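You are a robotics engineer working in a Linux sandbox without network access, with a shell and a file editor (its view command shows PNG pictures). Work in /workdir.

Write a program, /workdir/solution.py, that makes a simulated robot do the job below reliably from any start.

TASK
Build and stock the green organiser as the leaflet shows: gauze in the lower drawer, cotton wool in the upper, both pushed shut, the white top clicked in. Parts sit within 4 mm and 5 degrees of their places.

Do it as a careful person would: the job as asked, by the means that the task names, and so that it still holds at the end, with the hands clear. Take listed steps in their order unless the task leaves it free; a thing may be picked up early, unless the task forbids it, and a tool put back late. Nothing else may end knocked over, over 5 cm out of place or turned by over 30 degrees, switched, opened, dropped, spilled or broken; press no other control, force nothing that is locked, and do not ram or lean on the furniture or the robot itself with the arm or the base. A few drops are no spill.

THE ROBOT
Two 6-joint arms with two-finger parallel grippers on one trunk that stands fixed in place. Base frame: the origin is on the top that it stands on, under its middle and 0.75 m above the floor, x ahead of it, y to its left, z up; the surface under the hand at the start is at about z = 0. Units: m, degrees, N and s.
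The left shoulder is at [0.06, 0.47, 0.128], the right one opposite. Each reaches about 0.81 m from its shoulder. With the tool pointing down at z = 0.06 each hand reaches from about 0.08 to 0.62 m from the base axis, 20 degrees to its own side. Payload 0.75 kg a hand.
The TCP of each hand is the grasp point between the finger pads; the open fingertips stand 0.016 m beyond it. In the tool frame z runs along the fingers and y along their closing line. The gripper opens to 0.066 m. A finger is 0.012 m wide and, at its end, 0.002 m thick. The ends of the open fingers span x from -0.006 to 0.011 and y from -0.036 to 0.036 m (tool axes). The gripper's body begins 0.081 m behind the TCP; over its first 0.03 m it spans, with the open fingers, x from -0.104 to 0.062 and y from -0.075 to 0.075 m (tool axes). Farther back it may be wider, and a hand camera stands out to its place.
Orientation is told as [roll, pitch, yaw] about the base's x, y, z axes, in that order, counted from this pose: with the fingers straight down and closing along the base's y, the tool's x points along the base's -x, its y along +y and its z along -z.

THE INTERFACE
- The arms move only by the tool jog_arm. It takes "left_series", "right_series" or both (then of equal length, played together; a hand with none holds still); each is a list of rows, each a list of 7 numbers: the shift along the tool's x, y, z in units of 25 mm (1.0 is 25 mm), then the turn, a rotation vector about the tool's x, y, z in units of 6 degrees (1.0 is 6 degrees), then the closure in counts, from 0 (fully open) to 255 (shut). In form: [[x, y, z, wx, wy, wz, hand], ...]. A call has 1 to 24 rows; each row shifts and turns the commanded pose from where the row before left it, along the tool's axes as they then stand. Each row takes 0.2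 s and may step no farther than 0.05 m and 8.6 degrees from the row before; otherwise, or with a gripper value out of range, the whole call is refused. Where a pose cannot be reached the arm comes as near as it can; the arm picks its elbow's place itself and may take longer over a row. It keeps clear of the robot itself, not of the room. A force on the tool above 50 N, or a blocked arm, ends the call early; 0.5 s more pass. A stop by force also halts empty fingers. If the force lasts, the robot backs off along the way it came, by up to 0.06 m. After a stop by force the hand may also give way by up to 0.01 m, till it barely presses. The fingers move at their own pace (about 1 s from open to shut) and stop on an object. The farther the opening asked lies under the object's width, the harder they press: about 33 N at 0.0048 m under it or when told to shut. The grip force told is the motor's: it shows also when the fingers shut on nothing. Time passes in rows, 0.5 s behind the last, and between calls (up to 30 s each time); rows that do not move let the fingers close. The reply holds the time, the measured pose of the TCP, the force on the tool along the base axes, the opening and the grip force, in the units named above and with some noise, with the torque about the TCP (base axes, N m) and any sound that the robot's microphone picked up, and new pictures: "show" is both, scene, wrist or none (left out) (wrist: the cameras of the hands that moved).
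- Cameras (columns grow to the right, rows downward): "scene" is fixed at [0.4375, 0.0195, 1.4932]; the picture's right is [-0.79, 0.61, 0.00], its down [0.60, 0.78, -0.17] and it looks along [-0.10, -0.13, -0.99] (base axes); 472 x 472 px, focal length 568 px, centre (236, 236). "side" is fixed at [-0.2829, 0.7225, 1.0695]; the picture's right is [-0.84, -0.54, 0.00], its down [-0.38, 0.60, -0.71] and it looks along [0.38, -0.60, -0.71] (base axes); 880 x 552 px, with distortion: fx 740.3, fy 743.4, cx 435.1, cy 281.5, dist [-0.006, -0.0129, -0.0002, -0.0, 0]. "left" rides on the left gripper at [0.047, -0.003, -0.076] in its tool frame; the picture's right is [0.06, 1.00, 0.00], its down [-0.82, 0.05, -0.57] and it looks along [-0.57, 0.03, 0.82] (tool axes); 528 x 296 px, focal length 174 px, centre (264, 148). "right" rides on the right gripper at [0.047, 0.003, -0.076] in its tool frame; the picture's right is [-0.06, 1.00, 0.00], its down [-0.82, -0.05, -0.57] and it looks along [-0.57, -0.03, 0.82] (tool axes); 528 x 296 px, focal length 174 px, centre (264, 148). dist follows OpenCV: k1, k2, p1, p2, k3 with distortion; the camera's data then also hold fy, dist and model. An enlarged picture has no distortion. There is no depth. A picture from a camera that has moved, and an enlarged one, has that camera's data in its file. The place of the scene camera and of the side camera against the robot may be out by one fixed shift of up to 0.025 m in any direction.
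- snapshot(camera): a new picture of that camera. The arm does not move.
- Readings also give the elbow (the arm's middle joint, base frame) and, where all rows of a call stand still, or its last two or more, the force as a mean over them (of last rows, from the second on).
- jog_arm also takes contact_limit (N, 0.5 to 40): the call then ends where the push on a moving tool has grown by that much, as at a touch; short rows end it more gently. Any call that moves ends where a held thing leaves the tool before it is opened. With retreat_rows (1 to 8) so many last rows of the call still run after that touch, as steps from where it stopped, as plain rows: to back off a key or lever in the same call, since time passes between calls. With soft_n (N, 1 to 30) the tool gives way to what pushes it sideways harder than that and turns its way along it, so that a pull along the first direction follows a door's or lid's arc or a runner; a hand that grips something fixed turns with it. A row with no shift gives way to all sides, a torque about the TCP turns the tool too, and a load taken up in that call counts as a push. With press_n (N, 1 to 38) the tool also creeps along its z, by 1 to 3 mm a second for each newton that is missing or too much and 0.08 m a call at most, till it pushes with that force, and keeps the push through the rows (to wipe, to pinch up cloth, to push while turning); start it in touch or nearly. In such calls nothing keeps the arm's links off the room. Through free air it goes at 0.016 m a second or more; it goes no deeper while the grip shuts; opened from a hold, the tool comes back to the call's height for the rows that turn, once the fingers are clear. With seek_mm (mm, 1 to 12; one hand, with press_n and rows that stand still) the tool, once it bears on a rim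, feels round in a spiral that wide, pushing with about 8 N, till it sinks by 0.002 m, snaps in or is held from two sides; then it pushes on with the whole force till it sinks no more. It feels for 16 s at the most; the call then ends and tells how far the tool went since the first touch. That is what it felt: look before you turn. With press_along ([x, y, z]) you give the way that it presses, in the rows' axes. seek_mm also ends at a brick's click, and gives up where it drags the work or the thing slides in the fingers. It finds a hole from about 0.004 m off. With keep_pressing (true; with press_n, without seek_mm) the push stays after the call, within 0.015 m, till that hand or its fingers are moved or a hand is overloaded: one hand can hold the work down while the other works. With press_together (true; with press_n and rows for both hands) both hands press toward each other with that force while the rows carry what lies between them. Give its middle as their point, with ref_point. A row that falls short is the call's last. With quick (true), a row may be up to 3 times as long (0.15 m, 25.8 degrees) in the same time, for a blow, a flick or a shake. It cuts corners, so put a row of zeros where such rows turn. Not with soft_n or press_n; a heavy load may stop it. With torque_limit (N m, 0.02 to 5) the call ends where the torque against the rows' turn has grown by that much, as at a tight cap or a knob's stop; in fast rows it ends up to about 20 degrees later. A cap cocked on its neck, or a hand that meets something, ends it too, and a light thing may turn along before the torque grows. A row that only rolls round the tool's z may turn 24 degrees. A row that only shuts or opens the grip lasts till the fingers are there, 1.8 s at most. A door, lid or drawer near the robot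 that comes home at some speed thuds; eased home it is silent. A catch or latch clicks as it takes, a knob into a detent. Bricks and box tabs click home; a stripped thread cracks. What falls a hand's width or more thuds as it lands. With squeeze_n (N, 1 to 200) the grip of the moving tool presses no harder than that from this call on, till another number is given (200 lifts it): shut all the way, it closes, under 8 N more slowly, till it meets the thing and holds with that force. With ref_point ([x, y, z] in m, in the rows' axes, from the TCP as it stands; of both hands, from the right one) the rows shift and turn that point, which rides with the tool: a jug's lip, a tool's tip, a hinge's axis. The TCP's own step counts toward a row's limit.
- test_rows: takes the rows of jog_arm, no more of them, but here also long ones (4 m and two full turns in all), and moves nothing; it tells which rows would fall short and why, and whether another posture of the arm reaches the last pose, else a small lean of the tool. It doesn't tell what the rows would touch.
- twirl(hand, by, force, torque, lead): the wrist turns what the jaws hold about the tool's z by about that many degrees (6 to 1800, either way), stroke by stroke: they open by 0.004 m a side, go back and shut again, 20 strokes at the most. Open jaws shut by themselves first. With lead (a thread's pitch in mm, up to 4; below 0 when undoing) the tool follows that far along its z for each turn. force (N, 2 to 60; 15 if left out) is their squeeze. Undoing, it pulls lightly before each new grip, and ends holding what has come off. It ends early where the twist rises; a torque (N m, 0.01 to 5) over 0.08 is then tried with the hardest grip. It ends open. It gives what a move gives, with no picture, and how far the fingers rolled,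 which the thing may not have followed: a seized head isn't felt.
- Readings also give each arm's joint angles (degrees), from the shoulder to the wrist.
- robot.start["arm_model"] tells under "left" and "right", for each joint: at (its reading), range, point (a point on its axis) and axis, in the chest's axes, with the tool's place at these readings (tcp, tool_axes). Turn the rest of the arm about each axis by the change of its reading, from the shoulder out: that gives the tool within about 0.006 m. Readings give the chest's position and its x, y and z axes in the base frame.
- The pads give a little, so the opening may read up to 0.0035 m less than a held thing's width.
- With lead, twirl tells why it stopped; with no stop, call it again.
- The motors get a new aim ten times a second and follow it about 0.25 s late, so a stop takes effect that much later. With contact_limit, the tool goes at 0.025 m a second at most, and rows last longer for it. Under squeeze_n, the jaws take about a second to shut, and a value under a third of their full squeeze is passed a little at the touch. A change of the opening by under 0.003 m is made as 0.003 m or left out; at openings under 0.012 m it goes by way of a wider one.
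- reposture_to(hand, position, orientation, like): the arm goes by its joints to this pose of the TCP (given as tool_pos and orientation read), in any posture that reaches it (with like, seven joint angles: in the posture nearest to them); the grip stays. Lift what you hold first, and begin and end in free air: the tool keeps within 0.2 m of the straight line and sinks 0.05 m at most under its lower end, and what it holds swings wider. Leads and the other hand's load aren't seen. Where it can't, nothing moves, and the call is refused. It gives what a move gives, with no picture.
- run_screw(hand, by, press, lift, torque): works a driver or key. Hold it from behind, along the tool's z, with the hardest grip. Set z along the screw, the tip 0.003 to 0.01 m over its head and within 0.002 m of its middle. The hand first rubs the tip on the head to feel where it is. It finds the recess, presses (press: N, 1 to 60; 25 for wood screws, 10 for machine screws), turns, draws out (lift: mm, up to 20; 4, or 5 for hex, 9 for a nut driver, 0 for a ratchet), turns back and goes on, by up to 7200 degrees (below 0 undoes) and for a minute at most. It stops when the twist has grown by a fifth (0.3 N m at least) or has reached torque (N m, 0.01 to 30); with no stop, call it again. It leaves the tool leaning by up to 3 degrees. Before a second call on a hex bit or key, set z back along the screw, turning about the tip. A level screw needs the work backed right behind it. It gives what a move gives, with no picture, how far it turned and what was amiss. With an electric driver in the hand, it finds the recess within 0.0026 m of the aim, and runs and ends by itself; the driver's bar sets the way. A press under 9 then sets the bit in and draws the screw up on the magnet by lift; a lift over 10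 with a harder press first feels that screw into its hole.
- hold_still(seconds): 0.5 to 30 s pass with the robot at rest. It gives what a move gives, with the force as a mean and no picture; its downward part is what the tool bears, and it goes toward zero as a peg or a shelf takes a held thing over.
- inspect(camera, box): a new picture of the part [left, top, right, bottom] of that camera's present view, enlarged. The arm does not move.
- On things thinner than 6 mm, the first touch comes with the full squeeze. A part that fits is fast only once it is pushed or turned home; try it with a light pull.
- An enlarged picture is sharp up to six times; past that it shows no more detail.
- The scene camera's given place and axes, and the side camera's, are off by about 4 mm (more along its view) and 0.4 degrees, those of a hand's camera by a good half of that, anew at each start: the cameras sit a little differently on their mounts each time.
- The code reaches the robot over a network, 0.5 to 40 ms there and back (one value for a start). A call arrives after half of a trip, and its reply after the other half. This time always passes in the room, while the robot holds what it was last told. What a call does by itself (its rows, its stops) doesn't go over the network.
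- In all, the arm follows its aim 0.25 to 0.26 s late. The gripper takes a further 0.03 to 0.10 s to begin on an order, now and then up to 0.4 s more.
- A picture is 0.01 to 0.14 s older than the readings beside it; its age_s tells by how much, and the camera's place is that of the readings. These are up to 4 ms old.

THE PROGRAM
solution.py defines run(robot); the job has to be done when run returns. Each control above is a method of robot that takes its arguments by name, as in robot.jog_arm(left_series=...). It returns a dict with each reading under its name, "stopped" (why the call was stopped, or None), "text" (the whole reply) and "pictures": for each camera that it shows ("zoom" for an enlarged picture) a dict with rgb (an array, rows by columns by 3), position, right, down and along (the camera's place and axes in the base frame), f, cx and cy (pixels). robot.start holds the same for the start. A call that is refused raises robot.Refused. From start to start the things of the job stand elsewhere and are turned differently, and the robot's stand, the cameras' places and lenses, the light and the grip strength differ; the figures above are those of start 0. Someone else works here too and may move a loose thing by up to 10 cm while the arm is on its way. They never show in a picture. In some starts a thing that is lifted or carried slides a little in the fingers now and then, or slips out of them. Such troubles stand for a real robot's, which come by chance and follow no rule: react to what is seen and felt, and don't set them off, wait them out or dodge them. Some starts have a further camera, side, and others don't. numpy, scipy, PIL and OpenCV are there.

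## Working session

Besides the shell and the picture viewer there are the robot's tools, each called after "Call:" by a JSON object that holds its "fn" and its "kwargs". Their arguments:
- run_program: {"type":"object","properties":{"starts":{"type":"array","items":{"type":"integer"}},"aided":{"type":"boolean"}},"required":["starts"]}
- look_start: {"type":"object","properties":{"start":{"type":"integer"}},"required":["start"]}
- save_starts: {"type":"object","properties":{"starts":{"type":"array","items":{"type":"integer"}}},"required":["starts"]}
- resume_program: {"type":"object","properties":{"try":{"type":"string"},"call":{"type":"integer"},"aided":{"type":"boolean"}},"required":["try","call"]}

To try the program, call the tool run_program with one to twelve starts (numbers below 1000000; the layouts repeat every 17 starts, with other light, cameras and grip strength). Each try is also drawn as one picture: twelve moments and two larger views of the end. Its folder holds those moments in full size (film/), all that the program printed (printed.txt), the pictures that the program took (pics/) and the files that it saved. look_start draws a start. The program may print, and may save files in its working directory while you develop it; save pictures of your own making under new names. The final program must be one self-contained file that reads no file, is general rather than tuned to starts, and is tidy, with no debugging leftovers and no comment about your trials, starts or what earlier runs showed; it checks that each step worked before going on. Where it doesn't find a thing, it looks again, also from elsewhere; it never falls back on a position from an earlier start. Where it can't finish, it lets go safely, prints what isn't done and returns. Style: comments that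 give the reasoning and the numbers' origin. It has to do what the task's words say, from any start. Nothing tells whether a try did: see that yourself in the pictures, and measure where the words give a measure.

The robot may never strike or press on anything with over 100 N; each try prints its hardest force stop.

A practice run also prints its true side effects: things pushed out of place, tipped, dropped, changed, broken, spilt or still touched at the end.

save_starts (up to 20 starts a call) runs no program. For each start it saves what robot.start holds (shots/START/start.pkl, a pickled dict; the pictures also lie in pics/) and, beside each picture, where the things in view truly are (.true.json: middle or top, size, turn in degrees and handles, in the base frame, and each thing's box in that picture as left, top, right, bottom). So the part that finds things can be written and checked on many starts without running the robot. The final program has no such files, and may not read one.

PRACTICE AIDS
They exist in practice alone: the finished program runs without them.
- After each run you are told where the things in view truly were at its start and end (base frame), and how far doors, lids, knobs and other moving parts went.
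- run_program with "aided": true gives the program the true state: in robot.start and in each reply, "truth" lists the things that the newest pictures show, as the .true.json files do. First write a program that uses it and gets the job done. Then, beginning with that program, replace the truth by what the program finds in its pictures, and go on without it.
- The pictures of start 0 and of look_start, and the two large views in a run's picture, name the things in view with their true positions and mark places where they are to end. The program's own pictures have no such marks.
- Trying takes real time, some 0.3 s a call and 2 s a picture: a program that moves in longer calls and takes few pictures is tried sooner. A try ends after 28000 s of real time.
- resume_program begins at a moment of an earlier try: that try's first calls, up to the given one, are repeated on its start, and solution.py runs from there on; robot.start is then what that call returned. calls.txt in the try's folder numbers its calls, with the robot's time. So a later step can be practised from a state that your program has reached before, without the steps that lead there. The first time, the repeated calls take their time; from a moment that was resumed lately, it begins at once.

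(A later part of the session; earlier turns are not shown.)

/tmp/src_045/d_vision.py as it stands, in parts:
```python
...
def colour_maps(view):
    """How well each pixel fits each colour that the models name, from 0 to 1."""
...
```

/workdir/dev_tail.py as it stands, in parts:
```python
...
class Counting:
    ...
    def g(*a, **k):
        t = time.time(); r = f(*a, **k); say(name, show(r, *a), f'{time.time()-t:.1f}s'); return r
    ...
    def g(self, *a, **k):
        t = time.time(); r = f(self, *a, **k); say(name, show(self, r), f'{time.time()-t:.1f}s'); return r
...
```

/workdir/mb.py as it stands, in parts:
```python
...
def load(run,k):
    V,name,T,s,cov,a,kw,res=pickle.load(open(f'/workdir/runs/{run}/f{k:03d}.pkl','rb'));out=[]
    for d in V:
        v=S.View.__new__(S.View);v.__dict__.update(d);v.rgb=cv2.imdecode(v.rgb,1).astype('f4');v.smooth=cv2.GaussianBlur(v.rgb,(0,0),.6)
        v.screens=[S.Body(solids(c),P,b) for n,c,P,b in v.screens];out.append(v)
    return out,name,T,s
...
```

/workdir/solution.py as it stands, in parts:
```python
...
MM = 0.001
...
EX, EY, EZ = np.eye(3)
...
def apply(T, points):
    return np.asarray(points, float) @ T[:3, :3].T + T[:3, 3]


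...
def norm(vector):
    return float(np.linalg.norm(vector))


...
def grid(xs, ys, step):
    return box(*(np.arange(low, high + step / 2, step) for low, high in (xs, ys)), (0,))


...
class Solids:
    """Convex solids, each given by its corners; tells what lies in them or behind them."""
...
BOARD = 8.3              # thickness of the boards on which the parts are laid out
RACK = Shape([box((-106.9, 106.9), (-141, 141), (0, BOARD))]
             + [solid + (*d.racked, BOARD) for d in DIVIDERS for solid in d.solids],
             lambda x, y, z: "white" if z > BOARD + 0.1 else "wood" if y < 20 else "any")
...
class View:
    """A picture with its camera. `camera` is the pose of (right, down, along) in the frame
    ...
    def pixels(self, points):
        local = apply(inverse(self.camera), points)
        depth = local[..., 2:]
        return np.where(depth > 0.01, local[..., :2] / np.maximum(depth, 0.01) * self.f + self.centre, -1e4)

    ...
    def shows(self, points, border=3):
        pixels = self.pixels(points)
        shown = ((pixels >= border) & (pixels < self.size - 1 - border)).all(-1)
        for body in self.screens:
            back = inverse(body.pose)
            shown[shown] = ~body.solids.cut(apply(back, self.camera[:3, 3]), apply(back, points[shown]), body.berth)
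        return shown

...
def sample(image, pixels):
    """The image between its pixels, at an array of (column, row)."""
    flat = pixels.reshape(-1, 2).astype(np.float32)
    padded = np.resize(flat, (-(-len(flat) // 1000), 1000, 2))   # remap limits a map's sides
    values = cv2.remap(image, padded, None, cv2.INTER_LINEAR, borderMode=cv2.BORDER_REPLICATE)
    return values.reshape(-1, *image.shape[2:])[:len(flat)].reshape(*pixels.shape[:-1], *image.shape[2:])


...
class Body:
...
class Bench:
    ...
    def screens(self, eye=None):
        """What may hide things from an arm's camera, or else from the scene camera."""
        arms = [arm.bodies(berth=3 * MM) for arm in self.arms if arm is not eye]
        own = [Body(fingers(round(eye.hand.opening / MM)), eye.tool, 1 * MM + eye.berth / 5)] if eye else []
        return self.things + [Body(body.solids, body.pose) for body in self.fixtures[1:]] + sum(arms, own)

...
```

Call:
{"fn": "run_program", "kwargs": {"starts": [272,211,159,194], "aided": true}}

```text
start 272: the program ran to its end; ended at 764 s after 397 calls; force stops 0; side effects: none; picture: runs/047_start272/film.png
truly, at the start (base frame, m): green organiser shell middle [0.368, -0.09, 0.051], turned -82.0 degrees; tall long divider middle [0.323, -0.381, 0.042], turned -86.0 degrees; low long divider middle [0.268, -0.384, 0.03], turned -86.0 degrees; tall short divider middle [0.217, -0.455, 0.039], turned -86.0 degrees; low short divider middle [0.208, -0.317, 0.029], turned -86.0 degrees; low short divider middle [0.213, -0.386, 0.029], turned -86.0 degrees; surgical spirit bottle middle [0.205, -0.079, 0.056], turned 8.0 degrees; green drawer middle [0.243, 0.243, 0.029], turned -90.0 degrees; green drawer middle [0.167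, 0.086, 0.029], turned -158.0 degrees; gauze pack middle [0.463, 0.121, 0.019], turned -155.0 degrees; folded cotton wool middle [0.453, 0.277, 0.021], turned 165.0 degrees; organiser top middle [0.434, -0.492, 0.016], turned -6.0 degrees; binder clip middle [0.243, -0.538, 0.398], turned -9.0 degrees; binder clip jaw middle [0.242, -0.545, 0.406], turned to -0.0 degrees (shut 0.0, open 40.0); divider board middle [0.328, -0.38, 0.01], turned -86.0 degrees; drawer board middle [0.316, 0.181, 0.004], turned -90.0 degrees
truly, at the end (base frame, m): green organiser shell middle [0.395, -0.083, 0.051], turned -83.0 degrees; tall long divider middle [0.42, -0.126, 0.036], turned -83.0 degrees; low long divider middle [0.378, -0.13, 0.025], turned -83.0 degrees; tall short divider middle [0.448, -0.122, 0.033], turned 8.0 degrees; low short divider middle [0.349, -0.109, 0.023], turned 7.0 degrees; low short divider middle [0.355, -0.158, 0.023], turned -172.0 degrees; surgical spirit bottle middle [0.205, -0.079, 0.056], turned 8.0 degrees; green drawer middle [0.243, 0.243, 0.029], turned -90.0 degrees; green drawer middle [0.167, 0.086, 0.029], turned -158.0 degrees; gauze pack middle [0.463, 0.121, 0.019], turned -155.0 degrees; folded cotton wool middle [0.453, 0.277, 0.021], turned 165.0 degrees; organiser top middle [0.431, -0.499, 0.015], turned -5.0 degrees; white plastic pouch middle [0.279, 0.393, 0.006]; clear tape middle [0.279, 0.326, 0.009]; drawer board middle [0.316, 0.181, 0.004], turned -90.0 degrees; upper organiser drawer middle [0.646, 0.141, 0.063], slid to -0.0 (shut 0.0, open 0.122)
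truly, parts that move: binder clip jaw turns from 0 (shut) to 40 (open) degrees: -0 at the start, -0 to -0 on the way, -0 at the end; upper organiser drawer slides from 0 (shut) to 122 (open) mm: -0 at the start, -0 to -0 on the way, -0 at the end; lower organiser drawer slides from 0 (shut) to 122 (open) mm: 1.4 at the start, 1.4 to 1.4 on the way, 1.4 at the end

start 211: the program ran to its end; ended at 720 s after 265 calls; force stops 0; side effects: none; picture: runs/047_start211/film.png
truly, at the start (base frame, m): green organiser shell middle [0.41, -0.037, 0.048], turned -95.0 degrees; tall long divider middle [0.362, -0.339, 0.039], turned -91.0 degrees; low long divider middle [0.305, -0.338, 0.027], turned -91.0 degrees; tall short divider middle [0.247, -0.407, 0.036], turned -91.0 degrees; low short divider middle [0.249, -0.265, 0.026], turned -91.0 degrees; low short divider middle [0.248, -0.335, 0.026], turned -91.0 degrees; surgical spirit bottle middle [0.129, -0.292, 0.054], turned -48.0 degrees; green drawer middle [0.327, 0.305, 0.025], turned -92.0 degrees; green drawer middle [0.268, 0.186, 0.025], turned -94.0 degrees; gauze pack middle [0.245, -0.025, 0.007], turned 21.0 degrees; folded cotton wool middle [0.52, 0.297, 0.016], turned 140.0 degrees; organiser top middle [0.464, -0.438, 0.013], turned -172.0 degrees; binder clip middle [0.28, -0.471, 0.394], turned -10.0 degrees; binder clip jaw middle [0.278, -0.478, 0.403], turned to -0.0 degrees (shut 0.0, open 40.0); white plastic pouch middle [0.318, 0.459, 0.002]; clear tape middle [0.318, 0.393, 0.005]
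truly, at the end (base frame, m): green organiser shell middle [0.475, -0.011, 0.048], turned -80.0 degrees; tall long divider middle [0.502, -0.054, 0.033], turned -80.0 degrees; low long divider middle [0.245, -0.336, 0.001], turned -89.0 degrees; tall short divider middle [0.16, -0.296, -0.003], turned -90.0 degrees; low short divider middle [0.036, -0.065, -0.003], turned -64.0 degrees; low short divider middle [0.132, -0.135, 0.028], turned -121.0 degrees; surgical spirit bottle middle [0.109, -0.285, 0.054], turned -33.0 degrees; green drawer middle [0.326, 0.308, 0.025], turned -90.0 degrees; green drawer middle [0.27, 0.189, 0.025], turned -92.0 degrees; gauze pack middle [0.237, -0.023, 0.007], turned 20.0 degrees; folded cotton wool middle [0.519, 0.304, 0.016], turned 141.0 degrees; organiser top middle [0.385, -0.422, 0.005], turned -153.0 degrees; binder clip middle [0.28, -0.471, 0.394], turned -10.0 degrees; binder clip jaw middle [0.278, -0.478, 0.403], turned to -0.0 degrees (shut 0.0, open 40.0); divider board middle [0.28, -0.126, 0.032], turned -121.0 degrees; muscle gel tube middle [0.34, -0.553, 0.441], turned -180.0 degrees
truly, parts that move: binder clip jaw turns from 0 (shut) to 40 (open) degrees: -0 at the start, -0 to -0 on the way, -0 at the end; upper organiser drawer slides from 0 (shut) to 123 (open) mm: 0 at the start, 0 to 0 on the way, 0 at the end

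start 159: the program ran to its end; ended at 451 s after 144 calls; force stops 0; side effects: none; picture: runs/047_start159/film.png
truly, at the start (base frame, m): green organiser shell middle [0.402, -0.008, 0.047], turned -85.0 degrees; tall long divider middle [0.389, -0.319, 0.037], turned -91.0 degrees; low long divider middle [0.329, -0.318, 0.025], turned -91.0 degrees; tall short divider middle [0.268, -0.39, 0.034], turned -91.0 degrees; low short divider middle [0.27, -0.24, 0.023], turned -91.0 degrees; low short divider middle [0.269, -0.314, 0.023], turned -91.0 degrees; surgical spirit bottle middle [0.526, -0.091, 0.052], turned 155.0 degrees; green drawer middle [0.226, 0.316, 0.022], turned -85.0 degrees; green drawer middle [0.324, 0.201, 0.022], turned -90.0 degrees; gauze pack middle [0.231, 0.047, 0.002], turned 5.0 degrees; folded cotton wool middle [0.449, 0.307, 0.014], turned -3.0 degrees; organiser top middle [0.488, -0.375, 0.009], turned 171.0 degrees; divider board middle [0.395, -0.319, 0.003], turned -91.0 degrees; binder clip middle [0.327, -0.444, 0.389], turned -5.0 degrees; drawer board middle [0.311, 0.263, -0.004], turned -85.0 degrees; organiser leaflet middle [0.678, -0.203, 0.125], turned -85.0 degrees
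truly, at the end (base frame, m): green organiser shell middle [0.402, -0.008, 0.047], turned -85.0 degrees; tall long divider middle [0.221, -0.115, -0.003], turned -26.0 degrees; low long divider middle [0.291, -0.315, 0.025], turned -90.0 degrees; tall short divider middle [0.23, -0.389, 0.034], turned -90.0 degrees; low short divider middle [0.231, -0.239, 0.023], turned -90.0 degrees; low short divider middle [0.232, -0.314, 0.023], turned -90.0 degrees; surgical spirit bottle middle [0.526, -0.091, 0.052], turned 155.0 degrees; green drawer middle [0.226, 0.316, 0.022], turned -85.0 degrees; green drawer middle [0.324, 0.201, 0.022], turned -90.0 degrees; gauze pack middle [0.231, 0.047, 0.002], turned 5.0 degrees; folded cotton wool middle [0.449, 0.307, 0.014], turned -3.0 degrees; organiser top middle [0.453, -0.369, 0.009], turned 173.0 degrees; upper organiser drawer middle [0.673, 0.269, 0.058], slid to 0.0 (shut 0.0, open 0.129); divider board middle [0.357, -0.315, 0.003], turned -90.0 degrees; lower organiser drawer middle [0.672, 0.269, 0.008], slid to 0.0015 (shut 0.0, open 0.129); clear tape middle [0.293, 0.419, 0.0]
truly, parts that move: upper organiser drawer slides from 0 (shut) to 129 (open) mm: 0 at the start, 0 to 0 on the way, 0 at the end; lower organiser drawer slides from 0 (shut) to 129 (open) mm: 1.5 at the start, 1.5 to 1.5 on the way, 1.5 at the end

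start 194: the program ran to its end; ended at 816 s after 417 calls; force stops 0; side effects: none; picture: runs/047_start194/film.png
truly, at the start (base frame, m): green organiser shell middle [0.41, -0.037, 0.048], turned -95.0 degrees; tall long divider middle [0.362, -0.339, 0.039], turned -91.0 degrees; low long divider middle [0.306, -0.338, 0.027], turned -91.0 degrees; tall short divider middle [0.247, -0.407, 0.036], turned -91.0 degrees; low short divider middle [0.249, -0.265, 0.026], turned -91.0 degrees; low short divider middle [0.248, -0.335, 0.026], turned -91.0 degrees; surgical spirit bottle middle [0.129, -0.292, 0.054], turned -48.0 degrees; green drawer middle [0.327, 0.305, 0.025], turned -92.0 degrees; green drawer middle [0.268, 0.187, 0.025], turned -94.0 degrees; gauze pack middle [0.245, -0.025, 0.007], turned 21.0 degrees; folded cotton wool middle [0.52, 0.297, 0.016], turned 140.0 degrees; organiser top middle [0.464, -0.438, 0.013], turned -172.0 degrees; binder clip middle [0.28, -0.47, 0.394], turned -9.0 degrees; muscle gel tube middle [0.34, -0.552, 0.441], turned -179.0 degrees; glue stick middle [0.26, -0.553, 0.433], turned -179.0 degrees; oil dropper bottle middle [0.41, -0.552, 0.428], turned -171.0 degrees
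truly, at the end (base frame, m): green organiser shell middle [0.411, -0.035, 0.048], turned -95.0 degrees; tall long divider middle [0.426, -0.083, 0.033], turned 85.0 degrees; low long divider middle [0.383, -0.078, 0.022], turned -95.0 degrees; tall short divider middle [0.455, -0.086, 0.03], turned 175.0 degrees; low short divider middle [0.359, -0.051, 0.02], turned -5.0 degrees; low short divider middle [0.354, -0.101, 0.02], turned 175.0 degrees; surgical spirit bottle middle [0.129, -0.292, 0.054], turned -48.0 degrees; green drawer middle [0.327, 0.305, 0.025], turned -92.0 degrees; green drawer middle [0.268, 0.187, 0.025], turned -94.0 degrees; gauze pack middle [0.245, -0.025, 0.007], turned 21.0 degrees; folded cotton wool middle [0.52, 0.297, 0.016], turned 140.0 degrees; organiser top middle [0.418, -0.442, 0.013], turned -172.0 degrees; white plastic pouch middle [0.318, 0.46, 0.002]; clear tape middle [0.318, 0.393, 0.005]; drawer board middle [0.346, 0.243, 0.0], turned -94.0 degrees; upper organiser drawer middle [0.684, 0.208, 0.06], slid to 0.0 (shut 0.0, open 0.123)
truly, parts that move: upper organiser drawer slides from 0 (shut) to 123 (open) mm: 0 at the start, 0 to 0 on the way, 0 at the end; lower organiser drawer slides from 0 (shut) to 123 (open) mm: 1.4 at the start, 1.4 to 1.4 on the way, 1.4 at the end; binder clip jaw turns from 0 (shut) to 40 (open) degrees: -0 at the start, -0 to -0 on the way, -0 at the end
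```

```bash
cd /workdir && for s in 272 211 159 194; do echo == $s; grep -E 'LIFT|SETBACK|plan |DONE|CRASH|STOP|SOUND|^[a-z]' runs/047_start$s/printed.txt | sed "s/('divider board', //g; s/ at \[.*//" | cut -c1-230 | head -30; done
```

```text
== 272
[ 379s c77] plan DividerJob tall long divider right cost [0.24]
[ 409s c91] LIFT tall long divider [6] [[[0.326, -0.38, 0.01], -86.0, 0, [0.0, 0.021])], [[0.328, -0.378, 0.01], -87.0, 0, [0.0, 0.021])]]
tall long divider: the shell has moved
[ 562s c136] do DONE DividerJob tall long divider [0.4  0.46 0.62] 153.5s
[ 568s c138] plan DividerJob low long divider right cost [0.5]
[ 595s c153] LIFT low long divider [0] [[[0.328, -0.378, 0.01], -87.0, 0, [0.0, 0.021])], [[0.329, -0.378, 0.01], -87.0, 0, [0.0, 0.021])]]
[ 672s c187] do DONE DividerJob low long divider [0.36 0.25 0.45] 109.4s
[ 673s c187] plan DividerJob left short divider right cost [1.03]
[ 715s c205] LIFT left short divider [6] [[[0.328, -0.378, 0.01], -87.0, 0, [0.0, 0.021])], [[0.328, -0.377, 0.025], -87.0, 9, [-0.003, 0.053])]]
[ 715s c205] SETBACK its board has risen with it
[ 725s c209] plan DividerJob left short divider right cost [1.88]
[ 749s c224] LIFT left short divider [0] [[[0.327, -0.378, 0.01], -87.0, 0, [0.0, 0.021])], [[0.328, -0.378, 0.01], -87.0, 0, [0.0, 0.021])]]
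[ 858s c256] do DONE DividerJob left short divider [0.77 0.22 1.94] 142.6s
[ 864s c258] plan DividerJob right short divider right cost [1.21]
[ 895s c276] LIFT right short divider [0] [[[0.325, -0.378, 0.01], -87.0, 0, [0.0, 0.021])], [[0.326, -0.378, 0.01], -87.0, 0, [0.0, 0.021])]]
[ 989s c309] do DONE DividerJob right short divider [2.43 1.31 0.49] 131.7s
[ 991s c309] plan DividerJob tall short divider right cost [1.48]
[1031s c329] LIFT tall short divider [6] [[[0.324, -0.378, 0.01], -87.0, 0, [0.0, 0.021])], [[0.321, -0.378, 0.03], -87.0, 3, [0.012, 0.048])]]
[1031s c329] SETBACK its board has risen with it
[1046s c334] plan DividerJob tall short divider right cost [3.3]
[1073s c348] LIFT tall short divider [0] [[[0.322, -0.377, 0.01], -87.0, 0, [0.0, 0.021])], [[0.322, -0.377, 0.01], -87.0, 0, [0.0, 0.021])]]
[1153s c376] do DONE DividerJob tall short divider [0.59 0.62 0.92] 122.0s
== 211
[ 346s c78] plan DividerJob tall long divider right cost [3.05]
[ 347s c78] plan ShiftRack tall long divider right cost [2.25]
[ 368s c80] plan DividerJob tall long divider right cost [3.05]
[ 369s c80] plan ShiftRack tall long divider right cost [2.25]
[ 409s c99] do DONE ShiftRack tall long divider  61.8s
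[ 414s c99] plan DividerJob tall long divider right cost [2.91]
[ 439s c111] LIFT tall long divider [0] [[[0.329, -0.335, 0.007], -90.0, 0, [-0.004, 0.018])], [[0.329, -0.335, 0.007], -90.0, 0, [-0.004, 0.018])]]
[ 515s c149] do DONE DividerJob tall long divider [0.43 0.25 0.74] 188.8s
[ 518s c149] plan DividerJob low long divider right cost [1.51]
[ 555s c167] LIFT low long divider [6] [[[0.327, -0.336, 0.007], -90.0, 0, [-0.004, 0.018])], [[0.327, -0.336, 0.019], -90.0, 8, [-0.007, 0.046])]]
low long divider: the shell is not where it should be
low long divider: it has swivelled in the fingers
low long divider: no arm can get there
low long divider: no arm can get there
[1158s c261] CRASH error("OpenCV(4.12.0) /io/opencv/modules/imgproc/src/imgwarp.cpp:1703: error: (-215:Assertion failed) !_map1.empty() in function 'remap'\n") [('run', 2777), ('main', 2847), ('g', 2753), ('do', 2175), ('g', 2739)
== 159
[ 363s c80] plan DividerJob tall long divider right cost [0.9]
[ 364s c80] plan ShiftRack tall long divider right cost [1.64]
[ 377s c82] plan DividerJob tall long divider right cost [0.9]
[ 378s c82] plan ShiftRack tall long divider right cost [1.64]
[ 423s c104] do DONE ShiftRack tall long divider  58.9s
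[ 425s c104] plan DividerJob tall long divider right cost [1.09]
[ 452s c118] LIFT tall long divider [0] [[[0.357, -0.315, 0.003], -90.0, 0, [-0.009, 0.015])], [[0.357, -0.315, 0.003], -90.0, 0, [-0.009, 0.015])]]
[ 458s c119] STOPPED stopped in row 15 (right hand): the held thing left the tool; the commanded pose is now the measured one
tall long divider: the right arm was stopped in row 15 (right hand): the held thing left the tool; the commanded pose is now the measured one
tall long divider: no arm can get there
tall long divider: no arm can get there
tall long divider: no arm can get there
tall long divider: no arm can get there
[ 659s c142] CRASH Setback('the tall long divider could not be put in its place') [('run', 2777), ('main', 2847), ('g', 2753), ('do', 2195)]
== 194
[ 368s c79] plan DividerJob tall long divider right cost [1.81]
[ 369s c79] plan ShiftRack tall long divider right cost [2.68]
[ 384s c81] plan DividerJob tall long divider right cost [1.81]
[ 384s c81] plan ShiftRack tall long divider right cost [2.68]
[ 424s c99] do DONE ShiftRack tall long divider  55.4s
[ 427s c99] plan DividerJob tall long divider right cost [2.15]
[ 455s c114] LIFT tall long divider [0] [[[0.326, -0.338, 0.007], -91.0, 0, [-0.004, 0.018])], [[0.326, -0.338, 0.007], -91.0, 0, [-0.004, 0.018])]]
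[ 526s c148] do DONE DividerJob tall long divider [0.62 0.34 0.43] 180.0s
[ 532s c150] plan DividerJob low long divider right cost [1.45]
[ 565s c165] LIFT low long divider [0] [[[0.326, -0.338, 0.007], -91.0, 0, [-0.004, 0.018])], [[0.326, -0.338, 0.007], -91.0, 0, [-0.004, 0.018])]]
[ 641s c198] do DONE DividerJob low long divider [0.57 0.27 0.44] 115.4s
[ 643s c198] plan DividerJob left short divider right cost [1.2]
[ 698s c224] LIFT left short divider [6] [[[0.325, -0.338, 0.007], -91.0, 0, [-0.004, 0.018])], [[0.326, -0.336, 0.021], -91.0, 8, [-0.007, 0.048])]]
[ 698s c224] SETBACK its board has risen with it
[ 707s c228] plan DividerJob left short divider right cost [1.93]
[ 724s c239] LIFT left short divider [0] [[[0.324, -0.339, 0.007], -91.0, 0, [-0.004, 0.018])], [[0.324, -0.338, 0.007], -91.0, 0, [-0.004, 0.018])]]
[ 820s c268] do DONE DividerJob left short divider [0.7  0.25 1.23] 121.8s
[ 828s c270] plan DividerJob right short divider right cost [2.76]
[ 860s c284] LIFT right short divider [0] [[[0.324, -0.338, 0.007], -91.0, 0, [-0.004, 0.018])], [[0.324, -0.338, 0.007], -91.0, 0, [-0.004, 0.018])]]
[ 945s c311] do DONE DividerJob right short divider [0.33 2.24 0.32] 125.4s
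[ 947s c311] plan DividerJob tall short divider right cost [2.03]
[ 986s c332] LIFT tall short divider [6] [[[0.323, -0.339, 0.007], -91.0, 0, [-0.004, 0.018])], [[0.322, -0.337, 0.034], -91.0, 0, [0.022, 0.046])]]
[ 986s c332] SETBACK its board has risen with it
[1006s c338] plan DividerJob tall short divider right cost [2.75]
[1061s c364] LIFT tall short divider [0] [[[0.322, -0.34, 0.007], -92.0, 0, [-0.004, 0.018])], [[0.321, -0.34, 0.007], -92.0, 0, [-0.004, 0.018])]]
[1190s c396] do DONE DividerJob tall short divider [0.3  0.6  0.61] 204.3s
```

```bash
cd /workdir && grep CRASH runs/047_start211/printed.txt | cut -c150-600; echo; for f in runs/0[234]*/printed.txt; do grep -E '^[a-z].*(left the tool|slipped)' $f | sed "s|^|${f:5:12} |" | cut -c1-70; done; echo; for r in $(ls runs | cut -d_ -f1 | uniq | tail -28); do echo -n "$r:$(ls -d runs/${r}_* | wc -l) "; done; echo; grep -E 'take|plan' runs/047_start159/printed.txt | cut -c1-220; grep -A16 -E '^--- 11[5689] ' runs/047_start159/replies.txt | grep -E '^---|right_(tool_pos|ori|grip|ft_f)'
```

```text
remap'\n") [('run', 2777), ('main', 2847), ('g', 2753), ('do', 2175), ('g', 2739), ('roll_call', 1781), ('search', 1760), ('<genexpr>', 1760), ('lookalikes', 1750), ('spot', 1647), ('sample', 543)]

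023_start118 bottle: the right arm was stopped in row 6 (right hand): 
025_start108 upper drawer: the left arm was stopped in row 5 (left han
025_start116 gauze: the left arm was stopped in row 5 (left hand): the
026_start143 top: the right arm was stopped in row 6 (right hand): the
027_start155 cotton wool: the left arm was stopped in row 3 (left hand
027_start159 bottle: the right arm was stopped in row 5 (right hand): 
030_start177 top: the right arm was stopped in row 5 (right hand): the
034_start143 gauze: the left arm was stopped in row 7 (left hand): the
034_start159 cotton wool: the left arm was stopped in row 18 (left han
034_start182 upper drawer: the left arm was stopped in row 5 (left han
034_start182 bottle: the right arm was stopped in row 5 (right hand): 
034_start211 tall long divider: the right arm was stopped in row 5 (ri
034_start211 top: the left arm was stopped in row 6 (left hand): the h
039_start218 cotton wool: the left arm was stopped in row 1 (left hand
039_start219 bottle: the right arm was stopped in row 5 (right hand): 
039_start233 tall short divider: the right arm was stopped in row 3 (r
042_start240 cotton wool: it has slipped from the fingers
042_start250 bottle: the right arm was stopped in row 6 (right hand): 
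042_start250 bottle: the right arm was stopped in row 5 (right hand): 
045_start270 cotton wool: the left arm was stopped in row 4 (left hand
047_start159 tall long divider: the right arm was stopped in row 15 (r

017:2 019:2 020:1 021:2 022:1 023:4 024:6 025:10 026:10 027:10 028:1 029:1 030:12 031:12 032:4 033:1 034:10 035:1 036:12 038:1 039:12 040:12 042:12 044:12 045:12 046:1 047:4 999:1 
[ 363s c80] plan DividerJob tall long divider right cost [0.9] at [ 0.56  0.   68.86] z [ 0.14  0.   -0.99] x [0.99 0.   0.14] end [44.3 18.9  2.2] 3.4s
[ 364s c80] plan ShiftRack tall long divider right cost [1.64] at [-64.34   0.    72.82] z [ 0.69  0.   -0.72] x [0.72 0.   0.69] end [-36.22 -41.44   0.  ] 4.1s
[ 377s c82] plan DividerJob tall long divider right cost [0.9] at [ 0.56  0.   68.86] z [ 0.14  0.   -0.99] x [0.99 0.   0.14] end [44.3 18.9  2.2] 1.7s
[ 378s c82] plan ShiftRack tall long divider right cost [1.64] at [-64.34   0.    72.82] z [ 0.69  0.   -0.72] x [0.72 0.   0.69] end [-36.22 -41.44   0.  ] 2.1s
[ 397s c93] take ('width', 0.002, 28.1) 19.7s
[ 425s c104] plan DividerJob tall long divider right cost [1.09] at [ 0.56  0.   68.86] z [ 0.14  0.   -0.99] x [-0.99  0.   -0.14] end [44.3 18.9  2.2] 1.7s
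[ 452s c118] take ('width', 0.0105, 27.8) 27.4s
--- 115 jog_arm [('right_series', 1), ('squeeze_n', 200)]
right_tool_pos: [0.3472, -0.284, 0.0666]
right_orientation: [-4.0, -4.0, -94.9]
right_ft_force: [-0.3, 0.8, 4.9]
right_gripper_width: 0.0105
--- 119 jog_arm [('right_series', 15)]
right_tool_pos: [0.2281, -0.1503, 0.18]
right_orientation: [9.4, 2.1, -25.6]
right_ft_force: [-0.6, -3.0, -2.2]
right_gripper_width: 0.0
right_grip_force: 22.3
```

```bash
cd /workdir && sed -n 1,30p sf.py; cat > an91.py <<'EOF'
import sys,glob,pickle,numpy as np,cv2
import solution as S
from solution import *
def unpacked(d):
    v=View.__new__(View);v.__dict__.update(d);v.rgb=cv2.imdecode(d['rgb'],1).astype('f4');v.smooth=cv2.GaussianBlur(v.rgb,(0,0),.6)
    v.screens=[]
    for n,c,T,b in d['screens']:
        x=Body(Solids(c),T,b);x.name=n;v.screens.append(x)
    return v
def cases():
    for f in sorted(glob.glob('runs/0[45]*/l[0-9]*.pkl')):
        views,B,centre,name,sc,force=pickle.load(open(f,'rb'))
        (a,ta),(b,tb)=views[:2]; yield f,unpacked(a),unpacked(b),B,centre,name,sc,(tb[0][1][2]-ta[0][1][2] if ta and tb else 0)
if __name__=='__main__':
  ims=[]
  for f,before,after,B,centre,name,sc,rise in cases():
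    spots = apply(B, grid(*zip(RACK.low[:2] * 1.1, RACK.high[:2] * 1.1), 2 * MM) + BOARD * MM * EZ)
    spots = spots[before.shows(spots) & (np.linalg.norm(spots - centre, axis=1) < 0.12)];spots=spots[after.shows(spots)]
    was = sample(before.smooth, before.pixels(spots)).ravel()
    r=[np.corrcoef(was, sample(after.smooth, view.pixels(spots)).ravel())[0, 1] for view in (before, after)]
    print(f[5:],name,round(rise*1e3),len(spots),np.round(r,3))
    if rise>.005 and '211' in f or '211' in f or ('194' in f and 'left' in name and rise>.005):
        row=[]
        for v in (before,after):
            im=(255*(v.rgb[...,::-1]/255)**.7).astype('u1').copy()
            for p in v.pixels(spots[::7]).round().astype(int): im[p[1],p[0]]=(0,0,255)
            row.append(im)
        ims.append(np.hstack(row))
  cv2.imwrite('v/out.png',np.vstack(ims))
EOF
python3 an91.py
```

```text
"""show fits: sf.py run k1 k2 ... (env S scale, RAW=1 adds plain picture, COLS)"""
exec(open('dev.py').read())
SH=dict(shell=SHELL,rack=RACK,drawer=DRAWER,drawer2=DRAWER,gauze=GAUZE,cotton=COTTON,bottle=BOTTLE,top=TOP,**{d.name:d.shape for d in DIVIDERS})
SH.update({'cotton wool':COTTON,'lower drawer':DRAWER,'upper drawer':DRAWER,"dividers' board":RACK,'leaflet':LEAFLET,'workplace':WORKPLACE})
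if __name__=='__main__':
    ims=[];S=float(os.environ.get('S',1.5))
    for k in map(int,sys.argv[2:]):
        V,name,T,s,cov,a,kw,res=loadfit(sys.argv[1],k)
        for v in V:
            if os.environ.get('RAW'): ims.append(draw(v,[],S,.55))
            ims.append(draw(v,[(SH[name],res,s)]+[(SH[name],T,s)]*bool(os.environ.get('PRIOR')),S,.55));cv2.putText(ims[-1],str(k),(4,16),0,.6,(0,255,255))
    tile(ims,int(os.environ.get('COLS',2)),'v/a.png')
047_start159/l118.pkl tall long divider 0 3062 [0.58 0.78]
047_start194/l114.pkl tall long divider 0 4144 [0.63 0.82]
047_start194/l165.pkl low long divider 0 3620 [0.5  0.67]
047_start194/l224.pkl left short divider 14 3080 [0.94 0.76]
047_start194/l239.pkl left short divider 0 3136 [0.76 0.95]
047_start194/l284.pkl right short divider 0 2908 [0.63 0.89]
047_start194/l332.pkl tall short divider 27 1297 [0.96 0.58]
047_start194/l364.pkl tall short divider 0 3158 [0.59 0.9 ]
047_start211/l111.pkl tall long divider 0 3722 [0.7  0.82]
047_start211/l167.pkl low long divider 12 3462 [0.83 0.9 ]
047_start272/l091.pkl tall long divider 0 3859 [0.54 0.65]
047_start272/l153.pkl low long divider 0 3109 [0.52 0.66]
047_start272/l205.pkl left short divider 15 2811 [0.91 0.78]
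047_start272/l224.pkl left short divider 0 2661 [0.48 0.75]
047_start272/l276.pkl right short divider 0 2587 [0.73 0.83]
047_start272/l329.pkl tall short divider 20 2423 [0.83 0.57]
047_start272/l348.pkl tall short divider 0 1489 [0.2  0.66]
```

View /workdir/v/out.png

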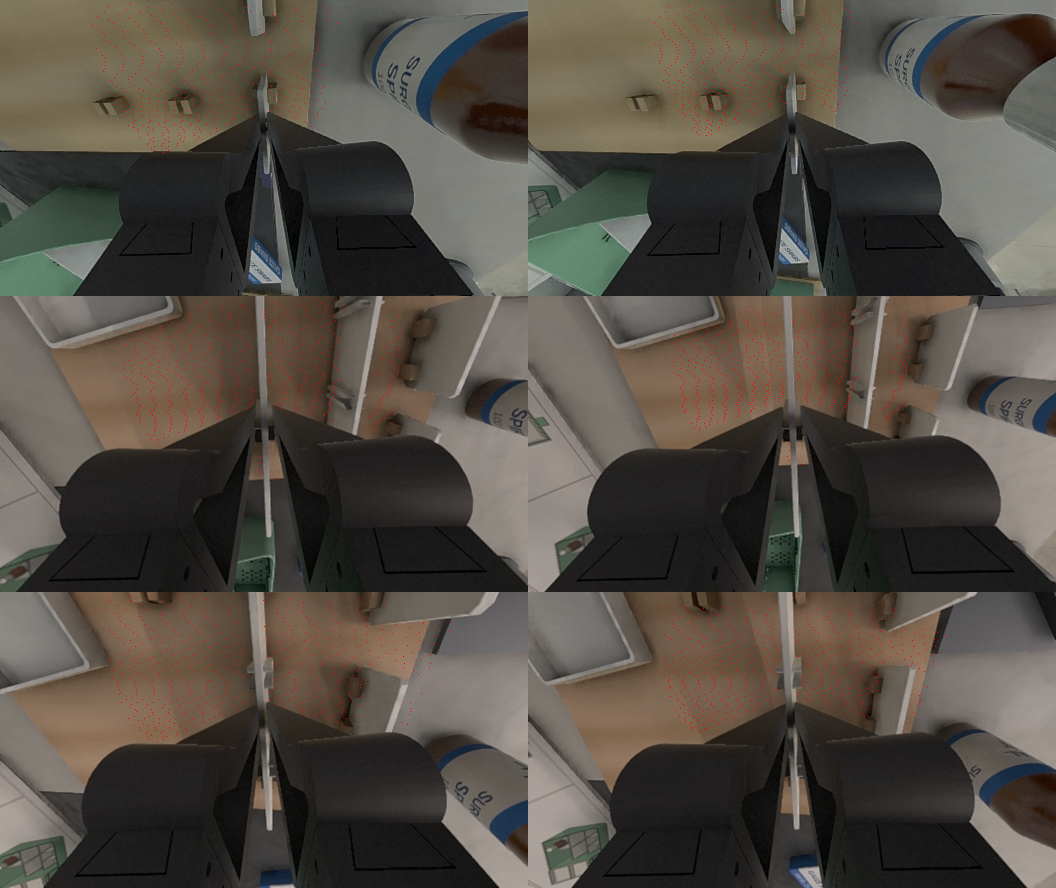

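```bash
cd /workdir && cat > an92.py <<'EOF'
from an91 import *
for f,before,after,B,centre,name,sc,rise in cases():
    out=[]
    for berth,ring in ((0,1),(5,1),(5,0),(8,0)):
        for v in (before,after):
            for b in v.screens:
                if b.name: b.berth=berth*MM
        local = grid((-.17,.17),(-.2,.2), 2 * MM) + BOARD * MM * EZ
        if ring: local=local[(np.abs(local[:,:2])>RACK.high[:2]*sc-5*MM).any(1)]
        spots = apply(B, local)
        spots = spots[before.shows(spots) & (np.linalg.norm(spots - centre, axis=1) < 0.2)];spots=spots[after.shows(spots)]
        a,b=(sample(colour_maps(v)['wood'],v.pixels(spots)) for v in (before,after))
        out.append(f'{len(spots):5d} {(b-a>.6).sum():4d} {(a-b>.6).sum():4d} {(b-a).sum():5.0f} |')
    print(f[9:-4],f'{name[:11]:11s} {rise*1e3:3.0f}',*out)
EOF
python3 an92.py; sed -n '/    def spot/,/^def /p' src/k_survey.py; sed -n '/^def lookalikes/,/^def unpack/p' src/k_survey.py
```

```text
start159/l118 tall long d   0  1271    0    0   -14 |   731    0    0   -10 |  3518    0    1   -13 |  2638    0    0    -8 |
start194/l114 tall long d   0  1948    0    0     2 |  1327    0    0     6 |  5395    0    0     7 |  4574    0    0     7 |
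start194/l165 low long di   0  1099    0    0    -3 |   689    0    0    -0 |  4485    0    0    -0 |  3656    0    0     0 |
start194/l224 left short   14  1292   98    0    98 |  1176   98    0    98 |  5602   98    0    98 |  5297   98    0    98 |
start194/l239 left short    0  1153    0   16   -22 |  1039    0   16   -22 |  5993    0   16   -20 |  5643    0   16   -20 |
start194/l284 right short   0  1105    0   18   -21 |  1041    0   18   -21 |  4404    0   18   -21 |  4132    0   18   -21 |
start194/l332 tall short   27  3612  301    0   324 |  3355  259    0   275 |  4596  262    0   278 |  4286  237    0   250 |
start194/l364 tall short    0  1380   39    0    45 |  1380   39    0    45 |  5181   39    0    45 |  4804   39    0    45 |
start211/l111 tall long d   0  2079    3    0    -9 |  1395    0    0    -9 |  4874    0    1   -10 |  3965    0    0    -7 |
start211/l167 low long di  12   842   40    0    43 |   551   13    0    13 |  4346   13    0    13 |  3555    0    0     0 |
start272/l091 tall long d   0  1879    2   41   -11 |  1492    2   18    12 |  5270    2   54   -23 |  4287    2   20    13 |
start272/l153 low long di   0  1153    2    0    -1 |   800    2    0     1 |  4252    5    1    17 |  3430    0    0     5 |
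start272/l205 left short   15  1673  130    0   133 |  1673  130    0   133 |  5163  130    0   134 |  4999  130    0   134 |
start272/l224 left short    0  1216    0    0    -5 |  1200    0    0    -5 |  4607    0    0     2 |  4370    0    0     4 |
start272/l276 right short   0  1117    0    0    -5 |  1117    0    0    -5 |  4274    0    0    -4 |  4093    0    0    -4 |
start272/l329 tall short   20  2479  192    0   216 |  2421  187    0   210 |  4910  187    0   213 |  4606  186    0   211 |
start272/l348 tall short    0  4047    0    6   -45 |  3333    0    5   -36 |  4432    0    5   -34 |  3741    0    5   -31 |
    def spot(self, thing, places):
        """The likeliest few poses of a thing that rests on a level grid of places, with their likeness."""
        view, shape = self.view, thing.shape
        height = view.camera[2, 3] - places[0, 2]
        size = round(norm(shape.high - shape.low) * view.f / height)
        hint = np.min([ndimage.maximum_filter(ndimage.uniform_filter(self.colours[name] * self.clear, 5), size // 2)
                       for name in set(shape.colours) & set(self.colours)], axis=0)
        places = places[view.but(screens=[]).shows(places)]
        places = places[sample(hint, view.pixels(places + shape.middle[2] * EZ)) > 0.4]
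        patches = places[:, :2] // (height / 5) @ (1, 100)   # within a patch the shape looks much the same
        found = []
        for patch, rest in itertools.product(np.unique(patches), RESTS[shape]):
            anchor = places[patches == patch].mean(0)
            # With so many steps to a half turn, no corner is missed by over 7 mm.
            count = math.ceil(np.ptp(apply(rest, shape.corners)[:, :2], axis=0).max() / (9 * MM))
            poses = (level(*anchor, k * math.pi / count) @ scaled(rest, thing.scale) for k in range(2 * count))
            found += [self.slide(thing, T, places[patches == patch] - anchor) for T in poses]
        chosen = []
        for _, T in sorted(found, key=lambda item: -item[0]):
            if len(chosen) < 10 and all(np.abs(thing.placed(T).corners - other.corners).max() > 40 * MM for other in chosen):
                chosen.append(thing.placed(T))
        return sorted((self.best(thing, other.yawed(4, 2), NEARBY) for other in chosen), key=lambda item: -item[0])[:3]


def find_workplace(bench, berth):
def lookalikes(bench, view, thing):
    """What looks like a thing in a view: on the table, or on the shell's rim if it may have fallen there."""
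    # Others may lie in the shell or on the rack, but the shell must not be taken for a drawer.
    yield from Overview(view, bench.table + (1 if thing.shape is DRAWER else 14) * MM).spot(thing, bench.tabletop(6 * MM))
    if thing.haunts and thing.shape in (GAUZE, COTTON, TOP):
        x, y, z = bench.shell.solids.high
        rim = apply(bench.shell.pose @ shift(z=z), grid((-x, x), (-y, y), 6 * MM))
        yield from Overview(view, rim[0, 2] + 5 * MM).spot(thing, rim)


def search(bench):
    """Looks for the lost things. What looks like one from afar is examined from near by."""
    bench.unseen = [Body(ANYWHERE, pose())]
    for strictness in (1.0, 0.6, 0.4):
        for view in outlooks(bench):
            for thing in list(bench.lost):
                least = strictness * LIKENESS.get(thing.shape, 0.55)
                if any(likeness > least and examine(bench, thing, T) for likeness, T in lookalikes(bench, view, thing)):
                    view.screens.append(thing)
            if not bench.lost:
                return


def roll_call(bench):
    """Sees whether all things are still where they were, and finds those that are not."""
    bench.call("hold_still", seconds=1.0)   # fingers that have lost a thing take that long to shut
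    view = bench.look(None)
    for thing in (bench.shell, *bench.loose):
        if thing in bench.things and thing.shape in LIKENESS and not bench.holds(thing):
            overview = Overview(view.without(thing), thing.centre[2])
            shown = overview.view.shows(apply(thing.pose, thing.shape.skin * thing.scale)).mean()
            if shown > 0.5 and overview.slide(thing, thing.pose, NEARBY)[0] < 0.6 * shown * LIKENESS[thing.shape]:
                thing.haunts = [thing.pose]
                bench.lose(thing)
    try:
        for thing in list(bench.lost):
            any(examine(bench, thing, T) for T in thing.haunts if norm((thing.placed(T).centre - thing.centre)[:2]) < 0.1)
        if bench.lost:
            search(bench)
    finally:
        bench.unseen = []


def unpack(bench, rack):
```

```bash
cd /workdir && cat > an92.py <<'EOF'
from an91 import *
import collections
R=collections.defaultdict(list);P=[]
def hp(x,a,b): return cv2.GaussianBlur(x,(0,0),a)-cv2.GaussianBlur(x,(0,0),b)
F=dict(rgb=lambda v:v.smooth,wood=lambda v:colour_maps(v)['wood'].astype('f4'),hp=lambda v:hp(np.log(v.smooth+10),2,8),hpw=lambda v:hp(colour_maps(v)['wood'].astype('f4'),3,12))
for f,before,after,B,centre,name,sc,rise in cases():
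    P.append(rise>.005);S=before.screens,after.screens
    M={k:(g(before),g(after)) for k,g in F.items()}
    for things in (1,0):
      before.screens,after.screens=[[b for b in s if things or b.name in('',name)] for s in S]
      spots0 = apply(B, grid((-.15,.15),(-.19,.19), 2 * MM) + BOARD * MM * EZ)
      spots0 = spots0[before.shows(spots0)];spots0=spots0[after.shows(spots0)]
      for rad in (.09,.12,.2):
        spots=spots0[np.linalg.norm(spots0 - centre, axis=1) < rad]
        for k,(a,b) in M.items():
            was=sample(a,before.pixels(spots)).ravel()
            r=[np.abs(was-sample(b,v.pixels(spots)).ravel()).mean()+1e-3 for v in (before,after)]
            R[things,rad,k].append(r[1]/r[0])
P=np.array(P)
for k,v in R.items(): v=np.array(v); print(k,np.sort(v[P]),np.sort(v[~P])[::-1][:5])
EOF
python3 an92.py
```

```text
(1, 0.09, 'rgb') [0.94 1.13 1.22 1.3  2.13] [0.91 0.9  0.86 0.85 0.84]
(1, 0.09, 'wood') [ 0.46  1.21  2.65  3.21 18.93] [0.66 0.34 0.34 0.3  0.28]
(1, 0.09, 'hp') [0.83 1.12 1.68 1.88 2.36] [0.88 0.62 0.59 0.58 0.56]
(1, 0.09, 'hpw') [ 0.73  1.85  3.99  4.01 13.21] [0.81 0.71 0.69 0.68 0.65]
(1, 0.12, 'rgb') [0.9  1.2  1.37 1.41 2.1 ] [0.86 0.85 0.81 0.8  0.78]
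(1, 0.12, 'wood') [ 0.54  1.21  2.83  3.41 12.53] [0.39 0.34 0.31 0.28 0.26]
(1, 0.12, 'hp') [0.79 1.24 1.71 1.95 2.39] [0.75 0.57 0.56 0.51 0.49]
(1, 0.12, 'hpw') [ 0.83  2.24  4.13  4.5  10.54] [0.82 0.73 0.72 0.69 0.67]
(1, 0.2, 'rgb') [0.93 1.   1.34 1.67 1.8 ] [0.87 0.82 0.79 0.73 0.63]
(1, 0.2, 'wood') [0.73 1.77 1.9  2.75 8.34] [0.26 0.16 0.13 0.12 0.1 ]
(1, 0.2, 'hp') [0.96 1.06 1.77 2.25 2.3 ] [0.55 0.52 0.52 0.46 0.45]
(1, 0.2, 'hpw') [0.96 2.92 3.12 3.97 8.32] [0.5  0.46 0.42 0.41 0.41]
(0, 0.09, 'rgb') [0.81 1.11 1.13 1.3  2.13] [0.87 0.83 0.81 0.8  0.8 ]
(0, 0.09, 'wood') [ 0.57  1.26  2.65  3.21 18.93] [0.45 0.36 0.34 0.33 0.32]
(0, 0.09, 'hp') [0.81 1.12 1.67 1.68 2.36] [0.97 0.67 0.66 0.66 0.62]
(0, 0.09, 'hpw') [ 0.81  1.56  3.99  4.01 13.21] [0.73 0.69 0.68 0.61 0.6 ]
(0, 0.12, 'rgb') [0.8  1.2  1.26 1.41 2.1 ] [0.85 0.79 0.78 0.77 0.76]
(0, 0.12, 'wood') [ 0.76  1.25  2.83  3.41 12.53] [0.37 0.35 0.33 0.28 0.26]
(0, 0.12, 'hp') [0.8  1.24 1.71 1.75 2.39] [0.85 0.64 0.59 0.59 0.58]
(0, 0.12, 'hpw') [ 0.95  1.89  4.13  4.5  10.54] [0.79 0.73 0.72 0.65 0.62]
(0, 0.2, 'rgb') [0.92 0.97 1.34 1.56 2.13] [0.84 0.81 0.73 0.73 0.6 ]
(0, 0.2, 'wood') [ 0.91  1.77  2.75  3.35 15.6 ] [0.3  0.16 0.15 0.15 0.14]
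(0, 0.2, 'hp') [0.97 1.16 1.77 2.08 2.53] [0.66 0.6  0.59 0.55 0.54]
(0, 0.2, 'hpw') [ 1.13  2.73  3.16  3.97 10.19] [0.52 0.48 0.42 0.42 0.41]
```

```bash
cd /workdir && cat > an92.py <<'EOF'
from an91 import *
for f,before,after,B,centre,name,sc,rise in cases():
    out=[]
    for r in (.15,.2):
        spots=grid((-r,r),(-r,r),2*MM)+(*centre[:2],B[2,3]+BOARD*MM*sc)
        spots=spots[before.shows(spots)&after.shows(spots)]
        was,wood=sample(colour_maps(before)['wood'],before.pixels(spots)),colour_maps(after)['wood']
        risen,stayed=(np.abs(sample(wood,v.pixels(spots))-was).sum() for v in (before,after)); out.append(f'{risen:5.0f} {stayed:5.0f} {stayed/risen:5.2f} |')
    print(f[9:-4],f'{name[:11]:11s} {rise*1e3:3.0f}',*out)
EOF
python3 an92.py
```

```text
start159/l118 tall long d   0  1166    58  0.05 |  1364    70  0.05 |
start194/l114 tall long d   0  1484    46  0.03 |  1615    60  0.04 |
start194/l165 low long di   0   428    30  0.07 |   905    33  0.04 |
start194/l224 left short   14    49    63  1.29 |    62   139  2.25 |
start194/l239 left short    0   154    25  0.16 |   303    25  0.08 |
start194/l284 right short   0   307    49  0.16 |   605    88  0.14 |
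start194/l332 tall short   27    33   309  9.37 |    41   341  8.39 |
start194/l364 tall short    0   378    35  0.09 |   731    53  0.07 |
start211/l111 tall long d   0  1082    45  0.04 |  1256    62  0.05 |
start211/l167 low long di  12   165   103  0.62 |   210   148  0.70 |
start272/l091 tall long d   0  1325   322  0.24 |  1327   326  0.25 |
start272/l153 low long di   0   194    51  0.26 |   547    52  0.09 |
start272/l205 left short   15    40   146  3.69 |    40   146  3.67 |
start272/l224 left short    0   105    22  0.21 |   219    24  0.11 |
start272/l276 right short   0    86    16  0.18 |   263    18  0.07 |
start272/l329 tall short   20    59   218  3.67 |   125   243  1.94 |
start272/l348 tall short    0  1099    32  0.03 |  1296    43  0.03 |
```

```bash
cd /workdir && sed -i 's/for r in (.15,.2):/for r,t in ((.2,.5),(.2,.7)):/; s/(np.abs(sample(wood,v.pixels(spots))-was).sum() for/((np.abs(sample(wood,v.pixels(spots))-was)>t).sum() for/' an92.py && python3 an92.py
```

```text
start159/l118 tall long d   0  1356     9  0.01 |  1252     3  0.00 |
start194/l114 tall long d   0  1630    23  0.01 |  1557     3  0.00 |
start194/l165 low long di   0   906    14  0.02 |   855    10  0.01 |
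start194/l224 left short   14    62   143  2.31 |    28   132  4.71 |
start194/l239 left short    0   304     5  0.02 |   277     2  0.01 |
start194/l284 right short   0   602    81  0.13 |   576    59  0.10 |
start194/l332 tall short   27    27   346 12.81 |     6   309 51.50 |
start194/l364 tall short    0   734    34  0.05 |   699     9  0.01 |
start211/l111 tall long d   0  1251    10  0.01 |  1124     5  0.00 |
start211/l167 low long di  12   210   142  0.68 |   160   120  0.75 |
start272/l091 tall long d   0  1306   302  0.23 |  1262   247  0.20 |
start272/l153 low long di   0   522    22  0.04 |   487     6  0.01 |
start272/l205 left short   15    36   145  4.03 |    24   126  5.25 |
start272/l224 left short    0   207     6  0.03 |   182     0  0.00 |
start272/l276 right short   0   260     6  0.02 |   245     3  0.01 |
start272/l329 tall short   20   103   219  2.13 |    74   183  2.47 |
start272/l348 tall short    0  1297     7  0.01 |  1255     1  0.00 |
```

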